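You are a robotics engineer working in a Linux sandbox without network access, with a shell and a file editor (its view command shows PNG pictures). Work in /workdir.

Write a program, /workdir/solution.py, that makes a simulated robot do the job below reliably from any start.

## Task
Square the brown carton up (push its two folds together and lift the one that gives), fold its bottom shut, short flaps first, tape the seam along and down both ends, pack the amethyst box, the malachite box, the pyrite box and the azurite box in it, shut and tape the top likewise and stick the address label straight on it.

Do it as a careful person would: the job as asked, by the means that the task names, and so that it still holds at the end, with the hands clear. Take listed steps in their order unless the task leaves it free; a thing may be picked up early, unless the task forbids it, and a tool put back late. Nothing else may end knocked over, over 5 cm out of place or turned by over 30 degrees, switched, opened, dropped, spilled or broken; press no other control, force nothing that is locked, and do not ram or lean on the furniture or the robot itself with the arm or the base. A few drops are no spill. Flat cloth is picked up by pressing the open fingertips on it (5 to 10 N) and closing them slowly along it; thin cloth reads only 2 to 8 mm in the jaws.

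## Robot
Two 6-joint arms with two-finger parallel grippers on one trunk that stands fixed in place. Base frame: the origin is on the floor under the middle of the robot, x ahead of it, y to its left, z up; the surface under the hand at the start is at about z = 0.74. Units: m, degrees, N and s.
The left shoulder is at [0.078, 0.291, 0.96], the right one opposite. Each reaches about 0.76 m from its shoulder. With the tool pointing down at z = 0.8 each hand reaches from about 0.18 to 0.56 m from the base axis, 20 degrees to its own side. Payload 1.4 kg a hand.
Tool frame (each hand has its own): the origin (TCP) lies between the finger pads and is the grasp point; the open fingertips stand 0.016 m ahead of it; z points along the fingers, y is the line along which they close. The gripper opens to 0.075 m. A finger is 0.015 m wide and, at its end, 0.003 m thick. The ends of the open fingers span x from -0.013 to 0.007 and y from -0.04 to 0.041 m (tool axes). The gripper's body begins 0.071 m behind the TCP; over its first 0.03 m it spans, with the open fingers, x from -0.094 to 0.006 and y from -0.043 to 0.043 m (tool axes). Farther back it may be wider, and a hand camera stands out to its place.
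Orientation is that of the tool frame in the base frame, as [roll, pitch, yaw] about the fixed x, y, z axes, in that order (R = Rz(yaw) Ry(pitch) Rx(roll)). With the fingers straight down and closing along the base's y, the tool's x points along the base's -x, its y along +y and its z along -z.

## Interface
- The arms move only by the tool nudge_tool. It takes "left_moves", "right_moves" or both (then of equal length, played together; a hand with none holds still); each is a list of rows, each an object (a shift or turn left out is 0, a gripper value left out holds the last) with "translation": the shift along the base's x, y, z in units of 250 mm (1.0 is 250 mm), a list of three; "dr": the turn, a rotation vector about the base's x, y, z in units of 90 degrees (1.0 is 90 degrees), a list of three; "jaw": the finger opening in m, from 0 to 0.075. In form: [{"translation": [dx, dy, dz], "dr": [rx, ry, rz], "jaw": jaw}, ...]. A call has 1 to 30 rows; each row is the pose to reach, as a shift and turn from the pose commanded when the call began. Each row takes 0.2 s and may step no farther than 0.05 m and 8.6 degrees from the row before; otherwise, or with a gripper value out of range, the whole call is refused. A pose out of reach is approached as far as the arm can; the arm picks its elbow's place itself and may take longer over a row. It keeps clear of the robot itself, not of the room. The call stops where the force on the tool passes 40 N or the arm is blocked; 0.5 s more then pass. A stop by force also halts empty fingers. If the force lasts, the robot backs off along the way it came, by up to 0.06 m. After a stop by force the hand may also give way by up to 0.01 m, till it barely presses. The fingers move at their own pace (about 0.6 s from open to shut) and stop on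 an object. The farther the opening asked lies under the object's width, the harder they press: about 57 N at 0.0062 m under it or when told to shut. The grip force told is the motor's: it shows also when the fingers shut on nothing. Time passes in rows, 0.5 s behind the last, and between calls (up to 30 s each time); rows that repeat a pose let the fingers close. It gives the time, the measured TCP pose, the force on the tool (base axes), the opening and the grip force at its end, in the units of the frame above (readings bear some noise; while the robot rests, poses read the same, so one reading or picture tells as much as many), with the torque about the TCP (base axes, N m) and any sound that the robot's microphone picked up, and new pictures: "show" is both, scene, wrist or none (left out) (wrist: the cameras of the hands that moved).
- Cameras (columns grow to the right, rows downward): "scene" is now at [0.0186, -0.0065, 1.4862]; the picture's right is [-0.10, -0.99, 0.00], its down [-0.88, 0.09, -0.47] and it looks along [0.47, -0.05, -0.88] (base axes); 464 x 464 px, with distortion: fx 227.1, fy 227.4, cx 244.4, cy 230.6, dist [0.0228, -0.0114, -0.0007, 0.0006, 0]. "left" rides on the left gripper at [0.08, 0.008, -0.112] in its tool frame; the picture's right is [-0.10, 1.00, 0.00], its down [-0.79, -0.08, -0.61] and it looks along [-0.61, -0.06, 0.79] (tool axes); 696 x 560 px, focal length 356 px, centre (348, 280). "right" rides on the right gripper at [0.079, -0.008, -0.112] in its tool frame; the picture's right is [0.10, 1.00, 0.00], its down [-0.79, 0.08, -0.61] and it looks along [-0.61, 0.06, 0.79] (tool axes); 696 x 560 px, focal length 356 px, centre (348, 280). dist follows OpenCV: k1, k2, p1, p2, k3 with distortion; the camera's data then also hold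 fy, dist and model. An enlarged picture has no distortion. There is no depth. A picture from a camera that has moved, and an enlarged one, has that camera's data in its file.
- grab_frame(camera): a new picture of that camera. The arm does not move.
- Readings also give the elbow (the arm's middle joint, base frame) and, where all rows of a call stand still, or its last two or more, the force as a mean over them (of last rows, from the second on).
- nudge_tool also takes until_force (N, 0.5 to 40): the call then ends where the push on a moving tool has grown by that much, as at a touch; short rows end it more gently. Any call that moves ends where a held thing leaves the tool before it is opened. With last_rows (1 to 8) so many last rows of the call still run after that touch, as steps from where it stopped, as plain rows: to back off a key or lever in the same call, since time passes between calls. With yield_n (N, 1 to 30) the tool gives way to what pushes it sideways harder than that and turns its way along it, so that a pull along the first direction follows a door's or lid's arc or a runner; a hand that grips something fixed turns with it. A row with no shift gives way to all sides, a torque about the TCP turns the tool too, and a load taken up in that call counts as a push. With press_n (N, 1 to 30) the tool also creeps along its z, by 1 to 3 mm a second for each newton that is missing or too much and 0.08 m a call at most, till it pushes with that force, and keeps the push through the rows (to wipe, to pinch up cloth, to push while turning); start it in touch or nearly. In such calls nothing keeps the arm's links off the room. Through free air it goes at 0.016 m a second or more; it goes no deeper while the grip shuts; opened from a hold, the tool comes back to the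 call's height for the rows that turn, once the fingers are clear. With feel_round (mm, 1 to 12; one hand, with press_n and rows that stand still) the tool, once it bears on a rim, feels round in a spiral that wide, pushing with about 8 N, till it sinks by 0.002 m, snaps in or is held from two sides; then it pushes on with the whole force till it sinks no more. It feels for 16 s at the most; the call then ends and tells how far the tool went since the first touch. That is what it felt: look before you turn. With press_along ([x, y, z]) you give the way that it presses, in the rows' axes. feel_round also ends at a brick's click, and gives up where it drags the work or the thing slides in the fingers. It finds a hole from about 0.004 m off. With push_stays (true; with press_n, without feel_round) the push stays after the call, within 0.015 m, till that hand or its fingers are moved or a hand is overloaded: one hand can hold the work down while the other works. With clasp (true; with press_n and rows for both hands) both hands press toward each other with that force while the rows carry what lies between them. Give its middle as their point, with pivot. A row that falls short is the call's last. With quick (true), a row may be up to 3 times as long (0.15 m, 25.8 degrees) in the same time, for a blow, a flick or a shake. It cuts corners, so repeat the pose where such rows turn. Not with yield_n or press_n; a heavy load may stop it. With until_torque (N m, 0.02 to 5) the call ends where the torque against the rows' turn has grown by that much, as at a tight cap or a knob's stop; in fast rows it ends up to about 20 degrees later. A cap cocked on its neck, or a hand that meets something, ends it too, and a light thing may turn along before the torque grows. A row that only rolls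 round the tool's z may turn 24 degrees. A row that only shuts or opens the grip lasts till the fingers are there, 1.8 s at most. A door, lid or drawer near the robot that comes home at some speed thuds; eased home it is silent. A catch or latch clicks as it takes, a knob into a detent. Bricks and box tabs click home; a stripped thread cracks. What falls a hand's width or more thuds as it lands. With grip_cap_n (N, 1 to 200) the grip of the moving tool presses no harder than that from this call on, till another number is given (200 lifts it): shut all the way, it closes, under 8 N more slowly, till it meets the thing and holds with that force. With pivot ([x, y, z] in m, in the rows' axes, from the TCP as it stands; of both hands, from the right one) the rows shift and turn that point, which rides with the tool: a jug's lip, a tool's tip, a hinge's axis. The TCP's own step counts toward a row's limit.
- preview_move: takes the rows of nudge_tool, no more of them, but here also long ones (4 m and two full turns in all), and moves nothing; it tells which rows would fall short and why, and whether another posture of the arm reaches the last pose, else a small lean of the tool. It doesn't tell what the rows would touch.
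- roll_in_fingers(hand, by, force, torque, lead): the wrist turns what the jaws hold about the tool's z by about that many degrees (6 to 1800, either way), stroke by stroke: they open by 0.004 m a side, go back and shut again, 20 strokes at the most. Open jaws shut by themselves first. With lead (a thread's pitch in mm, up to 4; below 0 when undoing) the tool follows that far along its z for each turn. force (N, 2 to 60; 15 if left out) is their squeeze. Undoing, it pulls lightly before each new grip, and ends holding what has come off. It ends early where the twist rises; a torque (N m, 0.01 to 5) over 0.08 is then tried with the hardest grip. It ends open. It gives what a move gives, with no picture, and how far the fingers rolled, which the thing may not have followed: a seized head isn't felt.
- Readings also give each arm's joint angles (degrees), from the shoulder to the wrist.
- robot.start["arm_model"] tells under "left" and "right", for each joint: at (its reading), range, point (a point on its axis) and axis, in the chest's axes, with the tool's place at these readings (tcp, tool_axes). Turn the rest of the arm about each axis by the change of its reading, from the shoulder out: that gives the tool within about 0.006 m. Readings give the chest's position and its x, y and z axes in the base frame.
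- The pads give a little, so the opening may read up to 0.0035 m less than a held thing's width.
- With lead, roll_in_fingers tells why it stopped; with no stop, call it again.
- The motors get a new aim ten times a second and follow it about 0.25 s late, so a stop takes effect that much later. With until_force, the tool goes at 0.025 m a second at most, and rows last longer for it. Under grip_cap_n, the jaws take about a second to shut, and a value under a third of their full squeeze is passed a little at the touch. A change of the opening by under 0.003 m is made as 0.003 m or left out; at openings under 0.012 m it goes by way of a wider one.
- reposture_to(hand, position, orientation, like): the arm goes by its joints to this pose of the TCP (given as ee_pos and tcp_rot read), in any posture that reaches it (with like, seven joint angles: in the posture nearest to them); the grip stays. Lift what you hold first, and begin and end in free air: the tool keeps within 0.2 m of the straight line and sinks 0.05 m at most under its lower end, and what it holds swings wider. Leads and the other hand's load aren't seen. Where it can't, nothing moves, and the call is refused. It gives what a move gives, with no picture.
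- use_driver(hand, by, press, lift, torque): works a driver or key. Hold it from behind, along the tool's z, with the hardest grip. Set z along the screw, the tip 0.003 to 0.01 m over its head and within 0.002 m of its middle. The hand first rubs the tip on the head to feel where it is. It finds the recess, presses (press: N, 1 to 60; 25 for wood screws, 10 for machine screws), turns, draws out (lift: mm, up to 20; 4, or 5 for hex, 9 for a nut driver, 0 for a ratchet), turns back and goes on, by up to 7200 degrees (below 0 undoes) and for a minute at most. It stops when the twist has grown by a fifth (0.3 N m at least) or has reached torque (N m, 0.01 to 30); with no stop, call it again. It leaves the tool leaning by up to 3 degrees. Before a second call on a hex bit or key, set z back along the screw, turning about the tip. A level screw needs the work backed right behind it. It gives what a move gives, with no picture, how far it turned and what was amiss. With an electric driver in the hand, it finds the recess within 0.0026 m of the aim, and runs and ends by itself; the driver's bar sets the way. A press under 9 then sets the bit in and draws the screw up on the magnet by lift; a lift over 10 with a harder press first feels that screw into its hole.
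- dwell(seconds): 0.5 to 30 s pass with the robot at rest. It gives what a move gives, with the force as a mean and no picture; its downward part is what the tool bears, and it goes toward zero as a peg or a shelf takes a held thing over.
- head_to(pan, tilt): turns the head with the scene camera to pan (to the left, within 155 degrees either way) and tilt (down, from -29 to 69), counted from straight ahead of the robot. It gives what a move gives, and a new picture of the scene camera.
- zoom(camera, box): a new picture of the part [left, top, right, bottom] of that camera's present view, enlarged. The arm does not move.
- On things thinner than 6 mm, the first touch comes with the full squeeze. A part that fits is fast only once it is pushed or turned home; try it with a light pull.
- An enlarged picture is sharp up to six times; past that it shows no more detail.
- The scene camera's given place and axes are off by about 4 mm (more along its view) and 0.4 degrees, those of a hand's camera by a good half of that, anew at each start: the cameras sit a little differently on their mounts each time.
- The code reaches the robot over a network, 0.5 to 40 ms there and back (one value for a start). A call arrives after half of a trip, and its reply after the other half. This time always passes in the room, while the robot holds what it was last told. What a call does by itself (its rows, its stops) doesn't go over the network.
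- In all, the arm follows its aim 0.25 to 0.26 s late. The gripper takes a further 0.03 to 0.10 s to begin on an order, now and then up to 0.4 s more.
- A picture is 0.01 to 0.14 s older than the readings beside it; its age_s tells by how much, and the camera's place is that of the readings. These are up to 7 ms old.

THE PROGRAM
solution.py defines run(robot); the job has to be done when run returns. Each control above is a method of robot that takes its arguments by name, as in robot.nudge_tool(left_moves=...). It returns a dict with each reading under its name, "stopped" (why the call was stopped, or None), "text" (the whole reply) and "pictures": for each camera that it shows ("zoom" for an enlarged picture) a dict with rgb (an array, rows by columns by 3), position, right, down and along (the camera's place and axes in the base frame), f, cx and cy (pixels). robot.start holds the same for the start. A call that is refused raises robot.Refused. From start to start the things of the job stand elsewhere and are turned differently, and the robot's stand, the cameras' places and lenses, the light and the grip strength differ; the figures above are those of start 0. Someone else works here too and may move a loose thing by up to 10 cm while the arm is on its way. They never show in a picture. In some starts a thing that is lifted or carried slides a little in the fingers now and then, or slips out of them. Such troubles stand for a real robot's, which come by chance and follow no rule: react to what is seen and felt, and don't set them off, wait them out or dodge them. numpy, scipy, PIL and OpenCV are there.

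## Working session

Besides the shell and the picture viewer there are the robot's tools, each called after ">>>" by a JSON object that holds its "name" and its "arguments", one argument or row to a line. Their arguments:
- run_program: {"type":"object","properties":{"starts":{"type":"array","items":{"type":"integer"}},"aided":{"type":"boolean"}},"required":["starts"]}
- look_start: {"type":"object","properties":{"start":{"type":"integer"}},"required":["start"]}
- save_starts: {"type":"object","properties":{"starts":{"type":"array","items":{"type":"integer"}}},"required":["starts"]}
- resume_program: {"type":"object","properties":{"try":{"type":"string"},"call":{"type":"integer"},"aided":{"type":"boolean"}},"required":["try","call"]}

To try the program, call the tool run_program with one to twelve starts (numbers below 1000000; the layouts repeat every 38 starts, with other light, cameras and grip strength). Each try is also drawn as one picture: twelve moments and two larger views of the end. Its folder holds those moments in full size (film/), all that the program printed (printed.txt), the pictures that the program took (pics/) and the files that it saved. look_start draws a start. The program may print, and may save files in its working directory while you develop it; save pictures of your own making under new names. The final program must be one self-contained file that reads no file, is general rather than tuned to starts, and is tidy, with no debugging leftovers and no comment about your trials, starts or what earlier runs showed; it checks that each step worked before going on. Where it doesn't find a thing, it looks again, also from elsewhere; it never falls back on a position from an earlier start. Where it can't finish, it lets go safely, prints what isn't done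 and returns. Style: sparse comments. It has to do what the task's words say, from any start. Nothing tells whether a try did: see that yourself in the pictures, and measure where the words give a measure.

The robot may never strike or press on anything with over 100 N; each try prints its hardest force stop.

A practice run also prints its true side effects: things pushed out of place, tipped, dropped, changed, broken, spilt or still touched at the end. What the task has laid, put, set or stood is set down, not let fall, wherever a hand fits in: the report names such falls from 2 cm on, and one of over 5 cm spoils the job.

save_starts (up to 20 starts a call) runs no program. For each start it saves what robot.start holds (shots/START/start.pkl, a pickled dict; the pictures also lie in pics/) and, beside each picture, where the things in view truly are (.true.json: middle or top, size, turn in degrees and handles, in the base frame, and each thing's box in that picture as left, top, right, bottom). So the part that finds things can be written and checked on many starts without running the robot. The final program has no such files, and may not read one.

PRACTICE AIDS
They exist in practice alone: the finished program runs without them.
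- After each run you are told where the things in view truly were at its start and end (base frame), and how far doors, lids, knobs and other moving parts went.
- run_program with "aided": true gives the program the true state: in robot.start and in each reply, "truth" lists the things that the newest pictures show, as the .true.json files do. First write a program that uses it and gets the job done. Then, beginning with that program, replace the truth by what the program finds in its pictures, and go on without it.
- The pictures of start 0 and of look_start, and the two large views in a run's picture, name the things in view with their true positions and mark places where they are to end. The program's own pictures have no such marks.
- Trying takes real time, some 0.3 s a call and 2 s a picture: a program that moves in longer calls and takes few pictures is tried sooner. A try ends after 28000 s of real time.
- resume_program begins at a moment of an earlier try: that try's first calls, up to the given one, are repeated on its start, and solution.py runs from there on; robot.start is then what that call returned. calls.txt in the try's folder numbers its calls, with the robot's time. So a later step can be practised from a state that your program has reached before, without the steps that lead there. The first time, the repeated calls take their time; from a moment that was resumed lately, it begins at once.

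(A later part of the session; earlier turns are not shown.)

```bash
cd /workdir && cat src/d_eye.py
```

```text
# ------------------------------------------------------------------ vision

SAG = 0.012


class Picture:
    """An undistorted picture; shade holds balls (middles, radii) that may hide things in it."""

    def __init__(self, data, shade=None):
        self.eye = vec(*data['position'])
        self.axes = np.array([data['right'], data['down'], data['along']], float)
        self.f, self.cx, self.cy = data['f'], data['cx'], data['cy']
        self.rgb = data['rgb'].astype(np.float32)
        self.shade = shade
        self.slopes = {}
        log = np.log(cv2.GaussianBlur(self.rgb, (0, 0), 0.8) + 4)
        red, yellow, light = log[..., 0] - log[..., 1], log[..., 1] - log[..., 2], log[..., 1]
        wood = (red > 0.04) & (red < 0.4) & (yellow > 0.17) & (yellow < 0.62) & (light > 3.8)
        wood = wood if wood.mean() > 0.02 else light > 0
        # Wood and card set the white balance: grey things come out at 0, 0.
        self.red = red - np.median(red[wood]) + 0.19
        self.yellow = yellow - np.median(yellow[wood]) + 0.35
        self.light = light - np.median(light[wood])

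    def pixel(self, P):
        d = (np.asarray(P) - self.eye) @ self.axes.T
        z = np.maximum(d[..., 2], 1e-3)
        return np.stack([self.cx + self.f * d[..., 0] / z, self.cy + self.f * d[..., 1] / z], axis=-1)

    def point(self, pixels, z):
        pixels = np.asarray(pixels, float)
        u, v = (pixels[..., 0] - self.cx) / self.f, (pixels[..., 1] - self.cy) / self.f
        ray = np.stack([u, v, np.ones_like(u)], axis=-1) @ self.axes
        return self.eye + ray * ((z - self.eye[2]) / np.minimum(ray[..., 2], -1e-3))[..., None]

    def scale(self, P):
        return self.f / max((np.asarray(P) - self.eye) @ self.axes[2], 0.05)

    def sample(self, image, P):
        uv = self.pixel(P).astype(np.float32)
        flat = uv.reshape(-1, uv.shape[-2], 2)
        out = np.concatenate([cv2.remap(image, flat[i:i + 30000], None, cv2.INTER_LINEAR) for i in range(0, len(flat), 30000)])
        return out.reshape(uv.shape[:-1] + image.shape[2:])

    def shows(self, P, parts=()):
        """Which points are inside the picture and hidden neither by the arms nor by these cuboids."""
        uv = self.pixel(P)
        seen = (uv > 3).all(axis=1) & (uv < np.array(self.rgb.shape[1::-1]) - 4).all(axis=1)
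        sight = self.eye - P
        if self.shade is not None:
            middles, radii = self.shade
            d = middles[None] - P[:, None]
            t = np.clip(np.einsum('nmk,nk->nm', d, sight) / (sight ** 2).sum(axis=1)[:, None], 0, 1)
            seen &= (np.linalg.norm(d - t[..., None] * sight[:, None], axis=2) > radii).all(axis=1)
        for centre, half, R in parts:
            start, way, half = (P - centre) @ R, sight @ R + 1e-12, np.maximum(half - 0.0004, 1e-5)
            t0, t1 = (-half - start) / way, (half - start) / way
            seen &= np.maximum(np.minimum(t0, t1).max(axis=1), 0) >= np.maximum(t0, t1).min(axis=1)
        return seen

    def edges(self, blur):
        """The colour structure tensor, scaled so that a step of any width reads as its height."""
        blur = round(max(blur, 0.7) * 2) / 2
        if blur not in self.slopes:
            tones = np.dstack([self.light, 0.8 * self.yellow, 2.5 * (self.red - 0.45 * self.yellow)]).astype(np.float32)
            tones = cv2.GaussianBlur(tones, (0, 0), blur) * np.float32(2.5 * np.hypot(blur, 1.1))
            gy, gx = np.gradient(tones, axis=(0, 1))
            self.slopes[blur] = np.dstack([(gx * gx).sum(axis=2), (gx * gy).sum(axis=2), (gy * gy).sum(axis=2)])
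        return self.slopes[blur]

    def mask(self, colour):
        r, y, light = self.red, self.yellow, self.light
        return {'amethyst': lambda: (y < -0.16) & (r > 0.06),
                'azurite': lambda: (y < -0.2) & (r < -0.08) & (r < -0.25 * y - 0.16),
                'malachite': lambda: (r < -0.18) & (y > 0.06),
                'pyrite': lambda: (y > 0.52) & (r > -0.1) & (r < 0.3 * y),
                'red': lambda: (r > 0.5) & (y < 0.4 * r),
                'white': lambda: (np.hypot(r, y) < 0.15) & (light > -0.15)}[colour]()


def blobs(mask, least):
    contours = cv2.findContours(mask.astype(np.uint8), cv2.RETR_EXTERNAL, cv2.CHAIN_APPROX_NONE)[0]
    return [c[:, 0] for c in contours if len(c) >= least]


def footprint(pic, outline, z):
    """Middle, yaw, length and width of the least rectangle round an outline that lies at this height."""
    (x, y), (a, b), yaw = cv2.minAreaRect(pic.point(outline, z)[:, :2].astype(np.float32) * 1000)
    return vec(x, y, 0) / 1000, wrap(yaw + 90 * (b > a), 180), max(a, b) / 1000, min(a, b) / 1000


def cuboid_edges(centre, half, R):
    corners = centre + (CORNERS * half) @ R.T
    return [(corners[i], corners[j]) for i, j in itertools.combinations(range(8), 2)
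            if np.abs(CORNERS[i] - CORNERS[j]).sum() == 2 and np.linalg.norm(corners[i] - corners[j]) > 0.006]


def dots(lines, pitch):
    """Points along the lines, and the direction at each."""
    points, ways = [], []
    for p, q in lines:
        n = max(1, round(np.linalg.norm(q - p) / pitch))
        points.append(p + np.outer((np.arange(n) + 0.5) / n, q - p))
        ways.append(np.tile(unit(q - p), (n, 1)))
    return np.vstack(points), np.vstack(ways)


def outline(pic, thing, pitch):
    """Dots on those edges of a thing that the picture can show, in the thing's own axes."""
    points, ways = dots([e for part in thing.parts() for e in cuboid_edges(*part)] + thing.marks(), pitch)
    seen = pic.shows(thing.place(points), [(thing.place(c), half, rot(UP, thing.yaw) @ R) for c, half, R in thing.solids()])
    return points[seen], ways[seen]


def evidence(pic, P, ways, blur, shifts):
    """For each shift, how well (0 to 1) the picture has edges along the ways at the points."""
    along = pic.pixel(P + ways * 0.002) - pic.pixel(P)
    tx, ty = (along / np.linalg.norm(along, axis=1, keepdims=True)).T
    J = pic.sample(pic.edges(blur * pic.scale(P.mean(axis=0))), P[None] + shifts[:, None])
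    across = J[..., 0] * ty * ty - 2 * J[..., 1] * tx * ty + J[..., 2] * tx * tx
    step = np.sqrt(np.maximum(across - 2 * (J[..., 0] + J[..., 2] - across), 0))
    return (step / (step + 0.1)).mean(axis=1)


def fit(pic, thing, reach=0.012, swing=6.0, rise=0.0):
    """Shifts and turns a thing till its edges match the picture; gives it with its score."""
    size = max(np.linalg.norm(half[:2]) for _, half, _ in thing.bulk())
    score = 0.0
    for step in (size / 30, size / 80, size / 250):
        points, ways = outline(pic, thing, size / 12)
        if len(points) < 12:
            return thing, 0.0
        turn = np.degrees(step / size) * 1.3
        line, lift, yaws = (np.arange(-np.ceil(a / b), np.ceil(a / b) + 0.5) * b
                            for a, b in ((reach, step), (rise, step * 2), (swing, turn)))
        shifts = np.stack(np.meshgrid(line, line, lift), axis=-1).reshape(-1, 3)
        scores = np.array([evidence(pic, thing.centre + points @ rot(UP, thing.yaw + a).T,
                                    ways @ rot(UP, thing.yaw + a).T, step * 0.7, shifts) for a in yaws])
        i, j = np.unravel_index(scores.argmax(), scores.shape)
        thing, score = replace(thing, centre=thing.centre + shifts[j], yaw=thing.yaw + yaws[i]), scores[i, j]
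        reach, swing, rise = step * 1.2, turn * 1.2, rise and step * 2
    return thing, score


def fit_tilted(pic, thing, pivot):
    """Refines a fit for one point of the thing, allowing for a camera that is not tilted as it reads."""
    points, ways = outline(pic, thing, 0.004)

    def misfit(x, blur):
        R = rot(UP, thing.yaw) @ from_rotvec(np.radians(x[3:]))
        return -evidence(pic, thing.place(pivot) + x[:3] / 1000 + (points - pivot) @ R.T, ways @ R.T, blur / 1000, np.zeros((1, 3)))[0]
    x = np.zeros(6)
    for blur in (1.5, 0.7, 0.7, 0.3):
        x = minimize(misfit, x, (blur,), 'Nelder-Mead', options={'initial_simplex': x + np.eye(7, 6) * 2 * blur}).x
    return replace(thing, centre=thing.place(pivot) + x[:3] / 1000 - rot(UP, thing.yaw + x[5]) @ pivot, yaw=thing.yaw + x[5])


def best_fit(tries, least):
    thing, score = max(tries, key=lambda t: t[1], default=(None, 0))
    return thing if score >= least else None


def on_table(P):
    return 0.12 < P[0] < 0.8 and -0.8 < P[1] < 0.62


def find_table_edge(pic, behind):
    """How far ahead the table begins: the first change of tone all across, coming from `behind`."""
    xs, ys = np.arange(behind, 0.15, -0.003), np.linspace(-0.24, 0.3, 45)
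    tones, steps = np.dstack([pic.light, pic.yellow, 2 * pic.red]).astype(np.float32), []
    for slope in (-0.02, 0, 0.02):
        tone = pic.sample(tones, np.stack(np.broadcast_arrays(xs[:, None] + ys * slope, ys, TABLE), axis=-1))
        change = [np.median(part, axis=1) for part in np.split(tone[4:] - tone[:-4], 3, axis=1)]
        steps.append(np.linalg.norm(change, axis=2).min(axis=0))
    return next((x - 0.01 for x, step in zip(xs, np.max(steps, axis=0)) if step > 0.12), xs[-1])


def find_flat(pics):
    """The flat carton, by the two dark slots between its upper flaps."""
    tries = []
    for pic in pics:
        size = int(0.011 * pic.scale((0.4, -0.15, TABLE))) | 1
        dark = cv2.morphologyEx(pic.light, cv2.MORPH_BLACKHAT, np.ones((size, size), np.uint8))
        for slot in blobs((dark > 0.3) & (pic.yellow > 0.15), 30):
            middle, yaw, length, width = footprint(pic, slot, TABLE + 0.011)
            if 0.04 < length < 0.085 and width < 0.012 and on_table(middle):
                for end, turned in itertools.product((1, -1), (False, True)):
                    centre = middle - rot(UP, yaw) @ vec(0.082 * end, -0.035 if turned else 0.035, 0)
                    tries.append(fit(pic, Carton(centre, yaw, 'flat', turned), 0.012, 4))
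    return best_fit(tries, 0.4)


def shows_box(pic, name, box, blocks=()):
    """Whether the lid has its colour there, as far as it can be seen."""
    lid = box.place(dots(rectangle(0.028, 0.019, TABLE + BOX[2]), 0.008)[0])
    seen = lid[pic.shows(lid, blocks)]
    return len(seen) <= 8 or pic.sample(cv2.dilate(pic.mask(name).astype(np.float32), np.ones((7, 7))), seen).mean() > 0.6


def find_box(pics, name):
    tries = []
    for pic in pics:
        lid = cv2.morphologyEx(pic.mask(name).astype(np.uint8), cv2.MORPH_CLOSE, np.ones((5, 5), np.uint8))
        for blob in blobs(lid, 60):
            middle, yaw, length, width = footprint(pic, blob, TABLE + BOX[2] - 0.004)
            if 0.045 < length < 0.095 and 0.03 < width < 0.075 and on_table(middle):
                tries += [(pic, fit(pic, Box(middle, yaw + a), 0.009, 14)) for a in ((0, 90) if length < width * 1.15 else (0,))]
    return best_fit([(box, score * (1 if shows_box(pic, name, box) else 0.75)) for pic, (box, score) in tries], 0.45)


def find_label(pics, z=LABEL_Z):
    tries = []
    for pic in pics:
        size = int(0.018 * pic.scale((0.55, 0.15, LABEL_Z))) | 1
        kernel = cv2.getStructuringElement(cv2.MORPH_ELLIPSE, (size, size))
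        paper = np.zeros(pic.light.shape, np.uint8)
        cv2.fillPoly(paper, blobs(pic.mask('white'), 60), 1)
        for blob in blobs(cv2.morphologyEx(paper, cv2.MORPH_OPEN, kernel), 60):
            middle, yaw, length, width = footprint(pic, blob, z)
            if abs(length - LABEL[0]) < 0.02 and abs(width - LABEL[1]) < 0.03 and on_table(middle):
                tries.append(fit(pic, Label(level(middle, z - LABEL_Z), yaw), 0.012, 6))
    return best_fit(tries, 0.5)


def find_gun(pics):
    """The tape gun: flat, by its red hub and its red handle; else by its handle and the best match of its outline."""
    handle, tries = dots(rectangle(0.05, 0.005, 0.008), 0.01)[0] + HANDLE, []
    reds = [(pic, cv2.morphologyEx(pic.mask('red').astype(np.float32), cv2.MORPH_OPEN, np.ones((7, 7), np.uint8))) for pic in pics]
    for pic, red in reds:
        for blob in blobs(red, 60):
            hub, _, length, width = footprint(pic, blob, 0.795)
            if 0.055 < width and length < 0.09 and on_table(hub):
                guns = [Gun(hub - rot(UP, yaw) @ ROLL, yaw) for yaw in range(-180, 180, 2)]
                covers = [pic.sample(red, gun.at(handle)).mean() for gun in guns]
                if max(covers) > 0.7:
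                    tries.append(fit(pic, guns[np.argmax(covers)], 0.006, 7))
    for pic, red in reds if best_fit(tries, 0.5) is None else []:
        for blob, lie, turn in itertools.product(blobs(red, 60), list(LIES)[:4], (0, 180)):
            tail = Gun(np.zeros(3), 0, lie).local(HANDLE - EX * 0.06)
            middle, yaw, length, width = footprint(pic, blob, 0.768)
            if 0.06 < length < 0.15 and width < 0.05 and on_table(middle):
                end = pic.point(pic.pixel(level(middle - heading(yaw + turn) * (length / 2 - 0.006), 0.768)), tail[2])
                gun, score = fit(pic, Gun(level(end - rot(UP, yaw + turn) @ tail), yaw + turn, lie), 0.018, 18)
                tries.append((gun, score * (0.5 + 0.5 * pic.shows(gun.at(dots(circle(ROLL, 0.055), 1)[0])).mean())))
    return best_fit(tries, 0.38)


def find_tip(pic, P, R):
    """The tip of the dark, closed fingers that are thought to end at P."""
    size = int(0.003 * pic.scale(P)) | 1
    grey = (pic.light < -0.1) & (np.abs(pic.yellow) < 0.19) & (np.abs(pic.red) < 0.12)
    dark = cv2.morphologyEx(grey.astype(np.uint8), cv2.MORPH_OPEN, np.ones((size, size), np.uint8))
    way = unit(pic.pixel(P + R[:, 2] * 0.01) - pic.pixel(P))
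    fingers = max(blobs(dark, 60), default=None,
                  key=lambda blob: cv2.pointPolygonTest(blob, tuple(pic.pixel(P - R[:, 2] * 0.06).astype(np.float32)), True))
    if fingers is None:
        return None
    fingers = fingers[np.linalg.norm(fingers - pic.pixel(P), axis=1) < 0.04 * pic.scale(P)]
    end = fingers[fingers @ way > np.max(fingers @ way, initial=-1e9) - 0.003 * pic.scale(P)]
    seen = pic.point(end.mean(axis=0), P[2] - SAG) if len(end) else None
    return seen if seen is not None and apart(seen, P) < 0.03 else None


def find_roller(pic, P):
    """The black end of the gun's roller, which is thought to be at P."""
    size = int(0.004 * pic.scale(P)) | 1
    black = (pic.light < -0.8) & (np.abs(pic.yellow) < 0.22) & (np.abs(pic.red) < 0.2)
    black = cv2.morphologyEx(black.astype(np.uint8), cv2.MORPH_OPEN, np.ones((size, size), np.uint8))
    spots = [pic.point(cv2.minEnclosingCircle(blob)[0], P[2]) for blob in blobs(black, 12)
             if cv2.minEnclosingCircle(blob)[1] < 0.018 * pic.scale(P)]
    seen = min(spots, key=lambda spot: apart(spot, P), default=None)
    return seen if seen is not None and apart(seen, P) < 0.06 else None


def roughness(pic, grain):
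    """High (up to 1) on the corrugated edges of card."""
    fine = np.abs(pic.light - cv2.GaussianBlur(pic.light, (0, 0), grain))
    return cv2.GaussianBlur(fine / (fine + 0.15), (0, 0), 0.8 * grain)


def flap_stands(pic, carton, k):
    """Whether the corrugated edge of an upper flap shows where it would if that stood up."""
    rough, scores = roughness(pic, 2), []
    for angle in range(-12, 22 if k in (NEAR, FAR) else 40, 2):
        middle, half, R = replace(carton, flaps=(angle,) * 4).parts()[3 * k + 1]
        rim = carton.place(middle + R[:, 2] * half[2] + np.outer(np.linspace(-0.9, 0.9, 21), R[:, 0] * half[0]))
        scores.append(np.median(pic.sample(rough, rim)))
    print('   rim', k, round(float(max(scores)), 2))
    return max(scores) > 0.38


def lies_inside(pic, carton, name):
    """Whether the box's colour shows over the floor of the open carton."""
    grid = np.stack(np.meshgrid(np.arange(-0.068, 0.069, 0.003), np.arange(-0.1, 0.101, 0.003), TABLE + 0.042), axis=-1)
    floor = replace(carton, centre=level(carton.centre)).place(grid.reshape(-1, 3))
    return pic.sample(pic.mask(name).astype(np.float32), floor[pic.shows(floor)]).sum() > 12


def held_label_twist(pic, P, yaw):
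    """How far the label that is held at P is turned from this yaw, if its edge in the fingers shows."""
    paper = cv2.morphologyEx(pic.mask('white').astype(np.uint8), cv2.MORPH_OPEN, np.ones((3, 3), np.uint8))
    for blob in sorted(blobs(paper, 100), key=cv2.contourArea, reverse=True):
        x, y, _ = ((pic.point(blob, P[2] - SAG) - P) @ rot(UP, yaw)).T
        a, b = np.argmax(y - 2 * x), np.argmax(-y - 2 * x)
        print('   blob', mm((x.mean(), y.mean(), np.ptp(x), np.ptp(y))), mm((x[a], y[a], x[b], y[b])))
        if apart((x.mean(), y.mean()), (0.03, 0)) < 0.06 and min(np.ptp(x), np.ptp(y)) > 0.025:
            whole = abs(y[a] - y[b] - LABEL[1]) < 0.015 and abs(x[a] + x[b] + 0.03) < 0.06
            return np.degrees(np.arctan2(x[b] - x[a], y[a] - y[b])) * whole
    return 0.0


def fit_rim(pic, carton):
    """Shifts and turns the open carton till the corrugated edges of its flaps match a close picture."""
    rough = roughness(pic, 3)
    points = dots(rectangle(WIDTH / 2, LENGTH / 2, carton.hinge + FLAP - 0.002), 0.008)[0]
    points = points[pic.shows(carton.place(points))]
    if len(points) < 25:
        return carton, 0.0
    for step, count in ((0.003, 7), (0.001, 3)):
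        line, yaws = np.arange(-count, count + 1) * step, carton.yaw + np.arange(-4, 5) * step * 600
        shifts = np.stack(np.meshgrid(line, line, np.arange(-3, 4) * step * 1.5), axis=-1).reshape(-1, 3)
        scores = np.array([pic.sample(rough, carton.centre + points @ rot(UP, a).T + shifts[:, None]).mean(axis=1) for a in yaws])
        i, j = np.unravel_index(scores.argmax(), scores.shape)
        carton = replace(carton, centre=carton.centre + shifts[j], yaw=yaws[i])
    return carton, scores[i, j]


def seam_is_taped(pic, carton, places):
    """Whether the seam is more orange than the card beside it at all these places."""
    def tone(right, lines):
        return np.median(pic.sample(pic.red + pic.yellow, np.array([carton.at(right, ahead, 0.002) for ahead in lines])))
    print('   seam', *[round(float(tone(right, np.linspace(-0.012, 0.012, 8)) - tone(right, (-0.05, -0.04, 0.04, 0.05))), 2) for right in places])
    return all(tone(right, np.linspace(-0.012, 0.012, 8)) > tone(right, (-0.05, -0.04, 0.04, 0.05)) + 0.12 for right in places)


def wall_is_taped(pic, carton):
    """Whether the tape runs well down the right end wall, from where the picture shows its upper edge."""
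    depths, lines = np.arange(-0.03, 0.1, 0.002), np.arange(-0.06, 0.061, 0.004)
    wall = np.array([[carton.at(LENGTH / 2 + 0.002, ahead, -depth) for ahead in lines] for depth in depths])
    tone, light = pic.sample(pic.red + pic.yellow, wall), pic.sample(pic.light, wall)
    middle = max(range(9, 22), key=lambda i: tone[15:45, i - 5:i + 6].sum())
    beside = [middle - 9, middle - 8, middle + 8, middle + 9]
    edge = 2 + np.abs(light[3:29, beside] - light[1:27, beside]).sum(axis=1).argmax()
    taped = np.median(tone[:, middle - 3:middle + 4], axis=1) > np.median(tone[edge + 4:edge + 25, beside]) + 0.15
    print('   wall', round(lines[middle], 3), round(depths[edge], 3), ''.join('#' if t else '.' for t in taped[edge:]))
    run = max(re.finditer('1+|$', ''.join(map(str, taped.astype(int)))), key=lambda found: len(found[0]))
    return run.start() <= edge + 9 and run.end() > max(edge, run.start()) + 20


def fit_carton(pic, guess, wide):
    ranges = ((0.004, 3), (0.025, 12), (0.11, 45))[:2 + wide]
    carton, score = max((fit(pic, guess, reach, swing) for reach, swing in ranges), key=lambda t: t[1])
    if guess.stance != 'upright' and guess.flaps[NEAR] < 30:
        for skews, reach, swing in ((np.arange(-24, 25, 8), 0.008, 8), (np.arange(-3, 4, 3), 0.003, 2)):
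            carton, score = max((fit(pic, replace(carton, skew=carton.skew + a), reach, swing) for a in skews), key=lambda t: t[1])
    return replace(carton, yaw=wrap(carton.yaw, 180)), score
```

```bash
cd /workdir && cat src/e_job.py src/z_run.py src/zz_dev.py
```

```text
# --------------------------------------------------------------------- job

BOXES = ('amethyst', 'malachite', 'pyrite', 'azurite')
HEAD = (-10, 58)


class Job:
    """What is known of the things, and the ways to look at them."""

    def __init__(self, robot):
        self.robot, self.bot = robot, Bot(robot)
        self.camera = self.carton = self.label = self.gun = self.gun_home = self.gun_from = self.gun_grip = self.spot = None
        self.boxes, self.packed, self.held_box = {}, [], None
        self.others, self.label_state, self.label_side, self.label_flip = [], 'on its feeder', 0, 1
        self.table_from = 0.0
        self.attempt = 0
        self.berth = 0  # mm of extra clearance, after something has stopped the fingers at a box

    def blocks(self, *but):
        things = [self.carton, self.label, self.gun, *self.boxes.values()]
        return [k for thing in things if thing is not None and thing not in but for k in thing.blocks()]

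    def travel(self, goal, *but, pace=0.04):
        self.bot.travel(goal, self.blocks(*but), pace)

    def park(self, *hands):
        self.travel({h: (*links(h, PARK)[4:], None) for h in hands or HANDS})

    def turn_head(self, pan, tilt):
        self.camera = Picture(self.bot.note(self.robot.head_to(pan=pan, tilt=tilt))['pictures']['scene'])

    def shade(self):
        middles, radii = [], []
        for h in HANDS:
            pose = self.bot.read(h)
            shoulder, elbow = links(h, joints(h, *pose)[0])[:2]
            hand = self.bot.balls(h, pose)
            middles += [hand[0], np.linspace(shoulder, elbow, 7), np.linspace(elbow, hand[0][-7], 4)]
            radii += [hand[1] + 0.005, np.full(7, 0.062), np.linspace(0.075, 0.045, 4)]
        return np.vstack(middles), np.concatenate(radii)

    def look(self, P, span):
        """An enlarged picture by the head's camera of so many metres round a point."""
        half = int(np.clip(self.camera.scale(P) * span / 2, 39, 230))
        u, v = (int(np.clip(c, half, 464 - half)) for c in self.camera.pixel(P))
        reply = self.bot.note(self.robot.zoom(camera='scene', box=[u - half, v - half, u + half, v + half]))
        return Picture(reply['pictures']['zoom'], self.shade())

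    def look_from(self, hand):
        data = dict(self.bot.note(self.robot.grab_frame(camera=hand))['pictures'][hand])
        data['position'] = vec(*data['position']) - self.bot.offset[hand]
        fingers = np.vstack([hand_balls(self.bot.width(hand))[7:], *self.bot.load[hand]])
        p, R = self.bot.read(hand)
        return Picture(data, (p - self.bot.offset[hand] + fingers[:, :3] @ R.T, fingers[:, 3]))

    def views(self):
        """Pictures of the table by the head's camera, then with the head turned, then by the hands' of what is hidden from it."""
        yield [self.look((x, y, TABLE), 0.6) for x, y in ((0.46, 0.22), (0.45, -0.15), (0.47, -0.5))]
        pics = []
        for pan in (15, -35):
            self.turn_head(pan, 52)
            pics += [self.look((x, y, TABLE), 0.6) for x, y in ((0.3, 0.35), (0.6, 0.2), (0.6, -0.3), (0.3, -0.3))]
        self.turn_head(*HEAD)
        yield pics
        if self.spot is not None:
            behind = self.carton.centre + vec(0.15, 0.05, 0), self.carton.centre + vec(0.15, -0.1, 0), self.label.centre + vec(0.13, 0.03, 0)
            inside = [stow_pose(self.bot, PACKING_GRIPS[0], self.carton, 1, *OVER_CARTON)] if self.carton.is_open else []
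            for goal in inside + [self.vantage(level(P, 0.77)) for P in behind]:
                self.travel(goal)
                pics = [self.look_from(hand) for hand in goal]
                self.park(*goal)
                yield pics

    def vantage(self, P):
        """The goal from which a hand's camera has the best view of a place."""
        blocks, rated = self.blocks() + [TABLE_TOP], []
        for hand, yaw, lean, side, far in itertools.product(HANDS, range(-120, 121, 20), (-15, 0, 15), (-40, -20, 0, 20, 40), (0.27, 0.33)):
            R = down(yaw, lean, side)
            eye = P - R @ vec(-0.61, 0, 0.79) * far
            pose = self.bot.pose(hand, eye, R, 0.075, vec(0.08, 0, -0.112))
            safe = min(room(hand, pose), 1000 * gap(*self.bot.balls(hand, pose), blocks) - 25, 6)
            rated.append((safe + 100 * min(0.02, gap(np.linspace(P, eye, 12)[1:], 0, blocks)) + 10 * (eye[2] - P[2]) / far, {hand: pose}))
        return max(rated, key=lambda r: r[0])[1]

    def search(self, finders, may_miss=()):
        """Runs each finder on the views till it has its thing."""
        found = {}
        for pics in self.views():
            found.update({name: finder(pics) for name, finder in finders.items() if found.get(name) is None})
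            missing = [name for name, thing in found.items() if thing is None and name not in may_miss]
            if not missing:
                return found
        raise Trouble('not found: ' + ', '.join(missing))

    def find(self, name, finder, last, span):
        """Looks for a thing where it was, then with the arms out of the way, then all over the table."""
        thing = finder([self.look(level(last.centre, 0.77), span)])
        if thing is None:
            self.park()
            thing = finder([self.look(level(last.centre, 0.77), span + 0.2)]) or self.search({name: finder})[name]
        return thing

    def see_carton(self, *others, **state):
        """Finds the carton as it should be, or else as one of the other guesses; gives the picture."""
        guess = replace(self.carton, **state)
        pic = self.look(level(guess.centre, 0.85), 0.42)
        carton, score = fit_carton(pic, guess, False)
        if score < (0.5 if others else 0.4):
            wide = self.look(level(guess.centre, 0.85), 0.56)
            other, better = max((fit_carton(wide, each, True) for each in (guess, *others)), key=lambda t: t[1])
            if better > score + 0.03 * (other.stance == carton.stance and not carton.differs(other, 0.01, 5)):
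                pic, carton, score = wide, other, better
        if score < 0.33:
            raise Trouble('the carton is not as expected')
        self.carton, self.others = carton, []
        return pic

    def expect(self, carton, *others):
        self.carton, self.others = carton, [self.carton, *others]

    def recognise(self):
        """Finds the carton after a step that may have gone otherwise."""
        if self.carton.flaps[NEAR] > 0 and self.carton.stance != 'lying':
            self.others += [replace(self.carton, flaps=flaps) for flaps in (AJAR, SHUT) if flaps != self.carton.flaps]
        self.see_carton(*self.others)

    def boxes_stay(self):
        """Whether the boxes on the table still lie where they did, as far as they can be seen."""
        if not self.boxes:
            return True
        pic = self.look(level(np.mean([box.centre for box in self.boxes.values()], axis=0), 0.77), 0.6)
        return all(shows_box(pic, name, box, self.carton.blocks() + self.label.blocks()) for name, box in self.boxes.items())

    def look_round(self):
        """With the arms out of the way, finds all that lies on the table, and which boxes are in the open carton."""
        self.park()
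        is_open = self.carton is not None and self.carton.is_open
        pic = self.see_carton() if is_open else None
        may_miss = self.packed + [name for name in BOXES if is_open and lies_inside(pic, self.carton, name)]
        finders = {name: functools.partial(find_box, name=name) for name in BOXES if is_open or name not in self.packed}
        found = self.search({**finders, 'tape gun': find_gun, **({'label': find_label} if self.label_state == 'on its feeder' else {})}, may_miss)
        self.boxes = {name: found[name] for name in finders
                      if found[name] is not None and not (is_open and distance(found[name].centre, self.carton) < 0)}
        self.packed = [name for name in BOXES if name not in self.boxes]
        self.gun, self.label = found['tape gun'], found.get('label', self.label)
        if self.carton is None:
            self.carton = self.search({'carton': find_flat})['carton']
        if self.carton.stance == 'flat':
            self.carton = self.find('carton', find_flat, self.carton, 0.6)

    def hover(self, goal, height):
        """Brings the hands over a goal that depends on the carton, and looks till both agree."""
        for _ in range(3):
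            before = self.carton
            self.travel({h: raised(pose, height) for h, pose in goal().items()})
            self.bot.settle(*goal())
            self.see_carton()
            if not before.differs(self.carton, 0.02, 10):
                return
        raise Trouble('the carton does not stay put')


def survey(job):
    job.bot.travel({h: (*links(h, PARK)[4:], None) for h in HANDS}, [block((0.55, 0, TABLE), (0.7, 1.4, 0.2), 0)])
    job.turn_head(*HEAD)
    job.look_round()
    job.gun_home, job.label_side = job.gun, -1 if job.carton.turned else 1
    nearest = min(thing.centre[0] for thing in (job.carton, *job.boxes.values()))
    job.table_from = find_table_edge(job.look((0.28, 0.03, TABLE), 0.65), min(nearest - 0.01, 0.38))
    job.spot = work_spot(job)


def calibrate(job):
    """Shows the fingertips to the head's camera, which tells how its view lies to each arm's readings."""
    bot, offsets = job.bot, {h: [] for h in HANDS}
    for x, y in ((0.0, 0.05), (0.03, 0.09), (-0.02, 0.07), (0.04, 0.04)):
        job.travel({h: bot.pose(h, job.spot + vec(x, y * s - 0.03, 0.815), down(0, 0, -35 * s), 0) for h, s in SIDE.items()})
        bot.settle(*HANDS)
        pic = job.look((bot.point('left') + bot.point('right')) / 2, 0.3)
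        for h in HANDS:
            seen = find_tip(pic, bot.point(h), bot.read(h)[1])
            if seen is not None:
                offsets[h].append(level(bot.point(h) - seen))
        if all(len(found) >= 2 for found in offsets.values()):
            break
    if not all(offsets.values()):
        raise Trouble('the fingertips are not to be seen')
    bot.offset = {h: bot.offset[h] + np.median(found, axis=0) for h, found in offsets.items()}


def distance(P, thing):
    return gap(level(P, TABLE + 0.006)[None], 0, [(c, half + UP, R) for c, half, R in thing.blocks()])


def work_spot(job):
    """Where the carton can stand and turn, within reach of both arms and with few boxes in the way."""
    def cost(P):
        return (sum(distance(P, box) < 0.15 for box in job.boxes.values()) + 5 * abs(P[0] - 0.37) + 2 * abs(P[1] + 0.07)
                + 100 * max(0, apart(P, (0.06, 0.3)) - 0.52) + 300 * max(0, job.table_from + 0.085 - P[0])
                + 300 * max(0, 0.16 - distance(P, job.label)) + 100 * max(0, 0.15 - distance(P, job.gun)))
    return min((vec(x, y, 0) for x in np.arange(0.34, 0.475, 0.01) for y in np.arange(-0.17, 0.005, 0.01)), key=cost)


# --------------------------------------------------------------------- run

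def try_to(action, *arguments):
    try:
        action(*arguments)
    except Trouble as trouble:
        print(trouble)


def draw_back(job, hand):
    """Takes the push off a hand and brings it clear of the work; it keeps a load."""
    bot = job.bot
    has_gun = hand == 'right' and job.gun_grip is not None
    p, R = bot.read(hand)
    p = p + UP * (0.035 if has_gun else 0.005)
    bot.go({hand: (p, R, None)}, step=0.01)
    if not bot.load[hand] and 0.001 < bot.width(hand) < 0.066 and (hand, job.label_state) != ('left', 'held'):
        bot.grip(hand, np.clip(bot.width(hand) + 0.012, 0.03, 0.075))
    for way in (UP * 0.06,) if has_gun else (R[:, 2] * -0.05, UP * 0.04):
        if p[2] < 1.0 and room(hand, (p + way, R)) > 2:
            p = p + way
            bot.go({hand: (p, R, None)}, step=0.012)


def let_go_safely(job):
    """Sets down what the hands still hold, and parks them."""
    bot = job.bot
    for hand in HANDS:
        if bot.width(hand) < 0.012:
            bot.load[hand] = ()
    if not bot.load['right']:
        job.gun_grip = None
    for hand in HANDS:
        try_to(draw_back, job, hand)
    for hand in HANDS:
        if hand == 'right' and job.gun_grip is not None:
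            try_to(put_gun, job, job.gun_from)
        elif bot.load[hand]:
            try_to(put_box, job, *job.held_box)
    try_to(job.park)
    try_to(bot.settle, *(hand for hand in HANDS if not bot.load[hand]))


def recover(job):
    let_go_safely(job)
    if job.spot is not None:
        if job.carton.stance != 'flat' or job.others:
            job.recognise()
        job.look_round()


SHUTTING = (('fold the short flaps', fold_short_flaps), ('fold the long flaps', fold_long_flaps), ('tape one end', tape_end),
            ('turn the carton round', turn_round), ('tape the other end', tape_end))
STEPS = (('find the things', survey), ('find the fingertips', calibrate), ('square the carton up', square_up),
         ('stand it bottom up', stand_up), *((f'{what} (bottom)', step) for what, step in SHUTTING),
         ('turn it upright', turn_upright), ('pack the boxes', pack), *((f'{what} (top)', step) for what, step in SHUTTING),
         ('stick the label on', stick_label), ('put the tape gun back', return_gun))


def carry_out(job, what, step):
    for job.attempt in range(5):
        try:
            if job.attempt:
                recover(job)
            step(job)
            return True
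        except Trouble as trouble:
            print(f'{what}: {trouble}')
    return False


def run(robot):
    job = Job(robot)
    for done, (what, step) in enumerate(STEPS):
        if not carry_out(job, what, step):
            let_go_safely(job)
            if job.gun is not None and job.gun_home is not None and step is not return_gun:
                try_to(return_gun, job)
                let_go_safely(job)
            print('Not done: ' + '; '.join(what for what, _ in STEPS[done:]))
            return
    print('All done.')


import pickle, glob, builtins, traceback, os
np.set_printoptions(precision=3, suppress=True, linewidth=200)
def log(*a):
    with open('log.txt', 'a') as f: builtins.print(*a, file=f)
print = log
KNOWN = {}
def truth(b):
    d = {t['name'].replace('brown carton', 'C'): t for t in b.now.get('truth') or []}; KNOWN.update(d); return d
def tcarton(d):
    for a, c in (('C', 'C back wall'), ('C left wall', 'C right wall'), ('C left top flap', 'C right top flap'), ('C left bottom flap', 'C right bottom flap'), ('C front top flap', 'C back top flap'), ('C front bottom flap', 'C back bottom flap')):
        if a in d and c in d: k = 'pivot' if 'flap' in a else 'centre'; return (vec(*d[a][k]) + vec(*d[c][k])) / 2
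def tstate(b):
    d = truth(b); m = tcarton(d); s = '' if m is None else 'C' + mm(m)
    if 'C' in d: s += f" y{d['C']['yaw']:.0f} t{d['C']['tilt']}"
    g = lambda n: f"{d[n]['now']:.0f}" if n in d else '?'
    s += ' W' + g('C left wall')
    for e in ('bottom', 'top'): s += f' {e[0].upper()}' + '/'.join(g(f'C {w} {e} flap') for w in ('left', 'right', 'front', 'back'))
    return s
def inside(b):
    d = truth(b)
    if 'C inside' not in KNOWN: return '?'
    c = KNOWN['C inside']; P = vec(*c.get('centre', c.get('top'))); yaw = wrap(c['yaw'] - 90, 180)
    return ' '.join(f"{n[:3]}{mm((rot(UP, -yaw) @ (vec(*d[n + ' box']['centre']) - level(P))) * vec(1, -1, 1))}y{wrap(d[n + ' box']['yaw'] - yaw, 180):.0f}" for n in BOXES if n + ' box' in d and apart(d[n + ' box']['centre'], P) < 0.12)
def mm(v): return '[' + ' '.join(f'{x*1000:.0f}' for x in v) + ']'
def caller():
    return '<'.join(f.name for f in traceback.extract_stack()[::-1] if f.name[0] not in '<_' and f.name not in ('caller', 'go', 'play', 'run', 'look', 'attempt', 'carry_out'))[:48]
def tgun(b):
    t = truth(b).get('red tape gun')
    return '' if t is None else f"G{mm(t['centre'])}y{t['yaw']:.0f}t{t['tilt']}"
def rollpos(b):
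    if JOB.gun_grip is not WORKING: return ''
    c = JOB.carton; d = b.point('right', WORKING.in_hand(ROLLER)) - c.at(); return 'R' + mm((d @ c.right, d @ c.ahead, d[2]))
_play = Bot.play
def _p(self, paths, slack=1.0, **o):
    for h, path in paths.items():
        w = min(path, key=lambda p: room(h, p))
        if room(h, w) < 1.5: log('   !! reach', caller(), h, round(room(h, w)), np.round(joints(h, w[0], w[1])[0]))
    try: _play(self, paths, slack, **o)
    finally:
        with open('moves.txt', 'a') as f: builtins.print(f"{self.now['t']:.0f}", caller()[:30], *[f"{h[0]}{mm(self.point(h))} e{mm(self.read(h)[0]-self.aim[h][0])} w{self.width(h)*1000:.0f}" for h in paths], rollpos(self), tgun(self) if 'gun' in caller() else '', tstate(self), self.now.pop('sound', ''), file=f)
Bot.play = _p
_Pic = Picture.__init__
def _pi(self, data, shade=None): _Pic(self, data, shade); self.data = data
Picture.__init__ = _pi
SHOTS = []
def _keep(job, pic, kind):
    os.makedirs('looks', exist_ok=True); b = job.bot
    n = f"looks/{b.now['t']:07.1f}_{len(SHOTS):03d}.pkl"; SHOTS.append(n)
    pickle.dump(dict(data=pic.data, shade=pic.shade, who=caller(), kind=kind, now={k: v for k, v in b.now.items() if k not in ('pictures', 'text')},
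                     offset={h: v.copy() for h, v in b.offset.items()}, things=freeze(dict(carton=job.carton, gun=job.gun, label=job.label, **job.boxes))), open(n, 'wb'))
    return pic
def freeze(o):
    if isinstance(o, Thing): return ('THING', type(o).__name__, dict(o.__dict__))
    if isinstance(o, Picture): return ('PIC', o.data)
    if isinstance(o, dict): return {k: freeze(v) for k, v in o.items()}
    return o
def thaw(o):
    if isinstance(o, tuple) and len(o) and isinstance(o[0], str) and o[0] == 'THING': return globals()[o[1]](**{k: v for k, v in o[2].items() if k != 'front'})
    if isinstance(o, tuple) and len(o) and isinstance(o[0], str) and o[0] == 'PIC': return Picture(o[1])
    if isinstance(o, dict): return {k: thaw(v) for k, v in o.items()}
    return o
_look, _lookf, _see = Job.look, Job.look_from, Job.see_carton
Job.look = lambda self, *a: _keep(self, _look(self, *a), 'scene')
Job.look_from = lambda self, h: _keep(self, _lookf(self, h), h)
_fc = fit_carton
def fit_carton(pic, guess, wide):
    r, sc = _fc(pic, guess, wide); b = JOB.bot; m = tcarton(truth(b))
    e = '' if r is None or m is None else mm((r.centre + KNOWN.get('cam', 0) - m)[:2])
    log(f"  {b.now['t']:.0f} see {caller()[11:].replace('see_carton<', '')[:26]}", r and f'{r.stance[:2]}{mm(r.centre[:2])} y{r.yaw:.0f} s{r.skew:.0f}', f'sc{sc:.2f} err{e}', tstate(b))
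    return r, sc
def _key(b): return (round(b.now['t'], 1), *b.now['left_ee_pos'], *b.now['right_ee_pos'])
def run(robot):
    global JOB
    job = JOB = Job(robot); b = job.bot; first = 0
    if FORCE:
        ck = pickle.load(open('/workdir/runs/' + FORCE, 'rb')); job.__dict__.update(thaw(ck['job'])); b.offset = ck['bot']['offset']; KNOWN.update(ck['known']); first = ck['i']
        recover(job)
    elif b.now['t'] > 1:
        for fn in sorted(glob.glob('/workdir/runs/*/ck_*.pkl'))[::-1]:
            ck = pickle.load(open(fn, 'rb'))
            if abs(ck['key'][0] - b.now['t']) < 0.35 and np.allclose(ck['key'][1:], _key(b)[1:], atol=0.0012):
                job.__dict__.update(thaw(ck['job'])); b.__dict__.update(ck['bot']); KNOWN.update(ck['known']); first = ck['i']; log('resumed', fn); break
        else: log('NO CHECKPOINT'); return
    for i, (what, step) in enumerate(STEPS):
        if i < first: continue
        pickle.dump(dict(key=_key(b), i=i, known=KNOWN, job=freeze({k: v for k, v in job.__dict__.items() if k not in ('robot', 'bot', 'held_box')}),
                         bot={k: v for k, v in b.__dict__.items() if k not in ('robot', 'now')}), open(f'ck_{i:02d}.pkl', 'wb'))
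        if i >= LAST: break
        log(f"== {i} {step.__name__} t={b.now['t']}")
        try:
            if not carry_out(job, '  TROUBLE', step): let_go_safely(job); raise Trouble('gave up')
        except Exception as e:
            log('FAILED', repr(e) if isinstance(e, Trouble) else traceback.format_exc()[-900:]); log(tstate(b)); job.look((0.42, -0.1, 0.8), 0.8); return
        if i == 0 and b.now.get('truth'):
            d = truth(b); es = [vec(*d[n + ' box']['centre']) - k.centre for n, k in job.boxes.items() if n + ' box' in d]
            KNOWN['cam'] = level(np.mean(es, axis=0)) if es else np.zeros(3)
            if CHEAT:
                for h in HANDS: b.offset[h] = KNOWN['cam'].copy()
            log('  cam', mm(KNOWN['cam'][:2]), 'flat', mm(job.carton.centre[:2]), round(job.carton.yaw), job.carton.turned, 'spot', mm(job.spot[:2]), 'edge', round(job.table_from, 2), 'gun', mm(job.gun.centre[:2]), round(job.gun.yaw))
        if step is calibrate: log('  offsets', *[mm(b.offset[h]) for h in HANDS])
    log('end', b.now['t'], tstate(b))
LAST = 99; CHEAT = False; FORCE = None
```

```bash
cd /workdir && cat src/b_bot.py src/a_shape.py; cat tools/show.py; cat tools/ov.sh
```

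```text
# ------------------------------------------------------------------ motion

HANDS = ('left', 'right')
TIP = vec(-0.003, 0, 0.014)
PARK = vec(-60, -15, 125, 62, 90, -30)
TABLE_TOP = block((0.6, 0, TABLE - 0.05), (1.0, 2.0, 0.1), 0)


class Trouble(Exception):
    pass


def blend(a, b, t):
    return a[0] + (b[0] - a[0]) * t, from_rotvec(rotvec(b[1] @ a[1].T) * t) @ a[1]


def raised(pose, height):
    return (pose[0] + UP * height, *pose[1:])


def joint_path(hand, a, b, count):
    qa, qb = joints(hand, a[0], a[1])[0], joints(hand, b[0], b[1])[0]
    return [links(hand, qa + (qb - qa) * (i + 1) / count)[4:] for i in range(count)]


class Bot:
    """Absolute moves on top of nudge_tool.

    A pose is (position, axes, opening or None) as the arm reads it; a goal is a pose for each hand that moves.
    Places are given as the head's camera sees them; offset leads from those to each arm's readings.
    """

    def __init__(self, robot):
        self.robot = robot
        self.now = dict(robot.start)
        self.aim = {h: self.read(h) for h in HANDS}
        self.offset = {h: np.zeros(3) for h in HANDS}
        self.load = {h: () for h in HANDS}

    def note(self, reply):
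        self.now.update(reply)
        return reply

    def read(self, hand):
        R = Rotation.from_euler('xyz', self.now[hand + '_tcp_rot'], degrees=True).as_matrix()
        return vec(*self.now[hand + '_ee_pos']), R

    def width(self, hand):
        return self.now[hand + '_width']

    def point(self, hand, at=TIP):
        p, R = self.read(hand)
        return p + R @ at - self.offset[hand]

    def pose(self, hand, P, R, jaw=None, at=TIP, force=None, torque=None):
        """The aim that puts the tool's point `at` on P, pushing with this force."""
        p = P + self.offset[hand] - R @ at
        return (p, R, jaw) if force is None else (*loaded(hand, p, R, force, torque), jaw)

    def shifted(self, hand, by, jaw=None):
        return self.aim[hand][0] + by, self.aim[hand][1], jaw

    def balls(self, hand, pose):
        opening = pose[2] if len(pose) > 2 and pose[2] is not None else self.width(hand)
        return arm_balls(hand, pose[0] - self.offset[hand], pose[1], opening, self.load[hand])

    def sweep(self, *goals):
        """The balls of the arms at all these goals."""
        balls = [self.balls(h, pose) for goal in goals for h, pose in goal.items()]
        return np.vstack([middles for middles, _ in balls]), np.concatenate([radii for _, radii in balls])

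    def play(self, paths, slack=1.0, **options):
        """Runs equally long lists of poses, one row for each; a few rows may fall a little short."""
        moves = {}
        for h, path in paths.items():
            p0, R0 = self.aim[h]
            moves[h + '_moves'] = [
                {'translation': ((p - p0) / 0.25).tolist(), 'dr': (rotvec(R @ R0.T) / (np.pi / 2)).tolist(),
                 **({} if jaw is None else {'jaw': float(jaw)})} for p, R, jaw in path[:30]]
        try:
            reply = self.note(self.robot.nudge_tool(**moves, **options))
        except self.robot.Refused as refusal:
            raise Trouble(f'a move was refused: {refusal}')
        why = reply['stopped'] or next((text for key, text in reply.items() if 'out of reach' in key), '')
        done = int(re.search(r'row (\d+)|$', why)[1] or 1) if why else 30
        self.aim.update({h: path[:done][-1][:2] for h, path in paths.items()})
        if reply['stopped']:
            goal, self.aim = {h: (*self.aim[h], None) for h in HANDS}, {h: self.read(h) for h in HANDS}
            lost = [h for h in HANDS if self.load[h] and h + ' hand' in why and 'left the tool' in why]
            self.load.update(dict.fromkeys(lost, ()))
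            # Card that springs from the fingers ends a call as a dropped load does.
            if lost or 'left the tool' not in why:
                raise Trouble(f'a move ended early: {why}')
            self.go({**goal, **{h: path[:done][-1] for h, path in paths.items()}})
        elif why:
            short = re.search(r'short by ([\d.]+) m and ([\d.]+)', why)
            slack -= max(float(short[1]) / 0.014, float(short[2]) / 9, 0.15) if short else 2
            if slack < 0:
                raise Trouble(f'a move fell short: {why}')
        if done < len(next(iter(paths.values()))):
            self.play({h: path[done:] for h, path in paths.items()}, slack, **options)

    def go(self, *goals, step=0.025, turn=6.0, hold=0, **options):
        """Straight lines through the goals."""
        paths = {h: [] for goal in goals for h in goal}
        last = {h: (*self.aim[h], None) for h in paths}
        for goal in goals:
            goal = {**last, **goal}
            n = max(max(np.linalg.norm(g[0] - last[h][0]) / step, angle_of(g[1] @ last[h][1].T) / turn) for h, g in goal.items())
            n = max(1, int(np.ceil(n - 1e-6)))
            for h, g in goal.items():
                paths[h] += [(*blend(last[h], g, (i + 1) / n), g[2]) for i in range(n)]
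            last = goal
        self.play({h: path + path[-1:] * hold for h, path in paths.items()}, **options)

    def grip(self, hand, opening, rows=4, **options):
        self.play({hand: [(*self.aim[hand], opening)] * rows}, **options)
        return self.width(hand)

    def wait(self, seconds):
        self.note(self.robot.dwell(seconds=seconds))

    def lag(self, hand):
        return self.read(hand)[0] - self.aim[hand][0]

    def settle(self, *hands):
        """Takes up what the hands rest off their aims, unless it is more than free air explains."""
        goal = {h: (*self.aim[h], None) for h in hands if np.linalg.norm(self.lag(h) + UP * 0.007) < 0.02
                and (np.linalg.norm(self.lag(h)) > 0.0025 or angle_of(self.read(h)[1] @ self.aim[h][1].T) > 1.5)}
        for h in goal:
            self.aim[h] = self.read(h)
        if goal:
            self.go(goal)

    def route(self, hand, goal, blocks):
        """Waypoints to a pose that keep the arm clear of the blocks."""
        start = (*self.aim[hand], None)
        wide = max(self.width(hand), goal[2] or 0)

        def clear(pose):
            return min(gap(*self.balls(hand, (pose[0], pose[1], wide)), blocks), 0.021 + room(hand, pose) / 1000)

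        def lifted(pose, height):
            shoulder = vec(0.06, 0.3 * SIDE[hand], pose[0][2])
            for inward in (0, 0.03, 0.06, 0.1):
                higher = (pose[0] + UP * height + unit(shoulder - pose[0]) * inward, pose[1], None)
                if room(hand, higher) > 3:
                    return [higher]
            return []

        need, best = min(0.025, clear(start), clear(goal)) - 0.003, None
        for a, b in ((0, 0), (0.05, 0), (0, 0.05), (0.05, 0.05), (0.1, 0.05), (0.05, 0.1), (0.1, 0.1), (0.16, 0.16), (0.22, 0.22)):
            way = (lifted(start, a) if a else []) + (lifted(goal, b) if b else []) + [goal]
            least = min(clear(p) for u, v in zip([start] + way, way) for p in joint_path(hand, u, v, 10))
            if least >= need:
                return way
            if best is None or least > best[0]:
                best = least, way
        return best[1]

    def travel(self, goal, blocks, pace=0.04):
        """Goes to a goal by the joints, which never leaves the arms' reach."""
        paths = {}
        for h, pose in goal.items():
            last, paths[h] = self.aim[h], []
            for way in self.route(h, pose, blocks + [TABLE_TOP]):
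                for count in range(1, 100):
                    leg = joint_path(h, last, way, count)
                    if all(np.linalg.norm(u[0] - v[0]) < pace and angle_of(u[1] @ v[1].T) < pace * 205
                           for u, v in zip([last] + leg, leg)):
                        break
                paths[h] += [(*p, way[2]) for p in leg]
                last = way
        count = max(map(len, paths.values()))
        self.play({h: path + path[-1:] * (count - len(path)) for h, path in paths.items()})


# --------------------------------------------------------------- clearance

@functools.lru_cache(maxsize=64)
def hand_balls(opening):
    """Balls (x, y, z, radius) in tool axes that fill the gripper and its camera."""
    balls = [(0.08, 0, -0.112, 0.022), (0.045, 0, -0.122, 0.01), (0.01, 0, -0.135, 0.01),
             (-0.044, 0, -0.105, 0.032), (-0.044, 0, -0.14, 0.032), (-0.044, 0, -0.17, 0.034),
             (-0.08, 0, -0.092, 0.016)]
    for s in (-1, 1):
        y = opening / 2
        balls += [(-0.003, s * (y + 0.002), 0.01, 0.006), (-0.006, s * (y + 0.004), -0.006, 0.009),
                  (-0.006, s * (y + 0.009), -0.028, 0.011), (-0.024, s * (y + 0.009), -0.032, 0.011),
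                  (-0.008, s * (y + 0.022), -0.053, 0.014), (-0.034, s * (y + 0.02), -0.056, 0.015),
                  (-0.06, s * (y + 0.02), -0.064, 0.014), (-0.083, s * (y + 0.024), -0.064, 0.013),
                  (-0.022, s * (y + 0.003), -0.003, 0.008), (-0.04, s * (y + 0.006), -0.022, 0.011),
                  (-0.06, s * (y + 0.008), -0.04, 0.012), (-0.082, s * (y + 0.01), -0.058, 0.013),
                  (-0.008, s * 0.034, -0.08, 0.013), (-0.044, s * 0.034, -0.08, 0.013), (-0.08, s * 0.034, -0.08, 0.013)]
    return np.array(balls)


def arm_balls(hand, p, R, opening, load=()):
    """Middles and radii of balls that fill the hand with its load, the wrist and the forearm."""
    _, elbow, wrist, centre = links(hand, joints(hand, p, R)[0])[:4]
    across = unit(np.cross(UP, centre - vec(0.06, 0.3 * SIDE[hand], 0)))
    front = np.cross(unit(centre - wrist), across)
    balls = np.vstack([hand_balls(opening), *load])
    more = [centre + front * 0.055, wrist + front * 0.04] + [wrist + (elbow - wrist) * t for t in np.linspace(0, 1, 7)]
    return np.vstack([p + balls[:, :3] @ R.T, more]), np.r_[balls[:, 3], [0.043] * len(more)]


def room(hand, pose):
    """How far a pose keeps from the joints' ends (degrees) and from the robot's platform and shoulder (mm)."""
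    p, R, opening = (*pose, None)[:3]
    q, spare = joints(hand, p, R)
    if spare < -10 or min(p[0], p[0] - 0.2 * R[0, 2]) > 0.3:
        return spare
    pitch, out = q[1:4].sum(), heading(-SIDE[hand] * q[0])
    wrist = p - R @ vec(TOOL_X, 0, TOOL_Z) + 0.055 * (UP * sin(pitch) - out * cos(pitch))
    balls = hand_balls(0.04 if opening is None else opening)
    (x, y, z), radii = np.vstack([p + balls[:, :3] @ R.T, wrist]).T, np.append(balls[:, 3], 0.043)
    platform = np.maximum(x - 0.168, z - 0.854) - radii
    shoulder = np.maximum(np.hypot(x - 0.06, y - 0.3 * SIDE[hand]) - 0.063, z - 0.985) - radii
    return min(spare, 1000 * platform.min(), 1000 * shoulder.min())


def least_room(*goals):
    return min(room(hand, pose) for goal in goals for hand, pose in goal.items())


def block(centre, size, yaw):
    return np.asarray(centre, float), np.asarray(size, float) / 2, rot(UP, yaw)


def gap(middles, radii, blocks):
    """Least distance of the balls from the blocks; below 0 where they overlap."""
    least = np.inf
    for centre, half, R in blocks:
        d = np.abs((middles - centre) @ R) - half
        d = np.linalg.norm(np.maximum(d, 0), axis=1) + np.minimum(d.max(axis=1), 0)
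        least = min(least, (d - radii).min())
    return least
# show.py RUN pattern [indices...] : saved looks with the believed things drawn in
import sys
exec(open('/workdir/tools/vis.py').read())
def thaw(o): return globals()[o[1]](**{k:v for k,v in o[2].items() if k not in('swing','front')}) if o else None
def looks(run,pat=''):
    out=[]
    for f in sorted(glob.glob(f'/workdir/runs/{run}/looks/*.pkl')):
        d=pickle.load(open(f,'rb'))
        if pat in d['kind']+' '+d['who']: d['pic']=Picture(d['data'],d['shade']); d['things']={k:thaw(v) for k,v in d['things'].items()}; d['f']=f[-15:-4]; out.append(d)
    return out
if __name__=='__main__' and len(sys.argv)>1:
    ls=looks(sys.argv[1],sys.argv[2]); print(len(ls)); ls=[ls[int(i)] for i in sys.argv[3:]] or ls
    print([(d['f'],d['who'][:14]) for d in ls])
    ims=[cv2.resize(draw(d['pic'],[] if os.environ.get('P') else d['things'].values()),(560,500)) for d in ls] if (os:=__import__('os')) else 0
    sheet(ims,min(3,len(ims)),int(os.environ.get('W',460)))
#!/bin/bash
# ov.sh RUN : troubles per start
for d in /workdir/runs/$1_start*; do echo "#### ${d##*/}"; grep -E "^==|TROUBLE|FAILED|^end|!!|Traceback|Error|^[a-z]" $d/log.txt | awk '/^==/{h=$2" "$3" "$4;next}{if(h!=""){print "  ["h"]";h=""} print}' | cut -c1-170; done
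```

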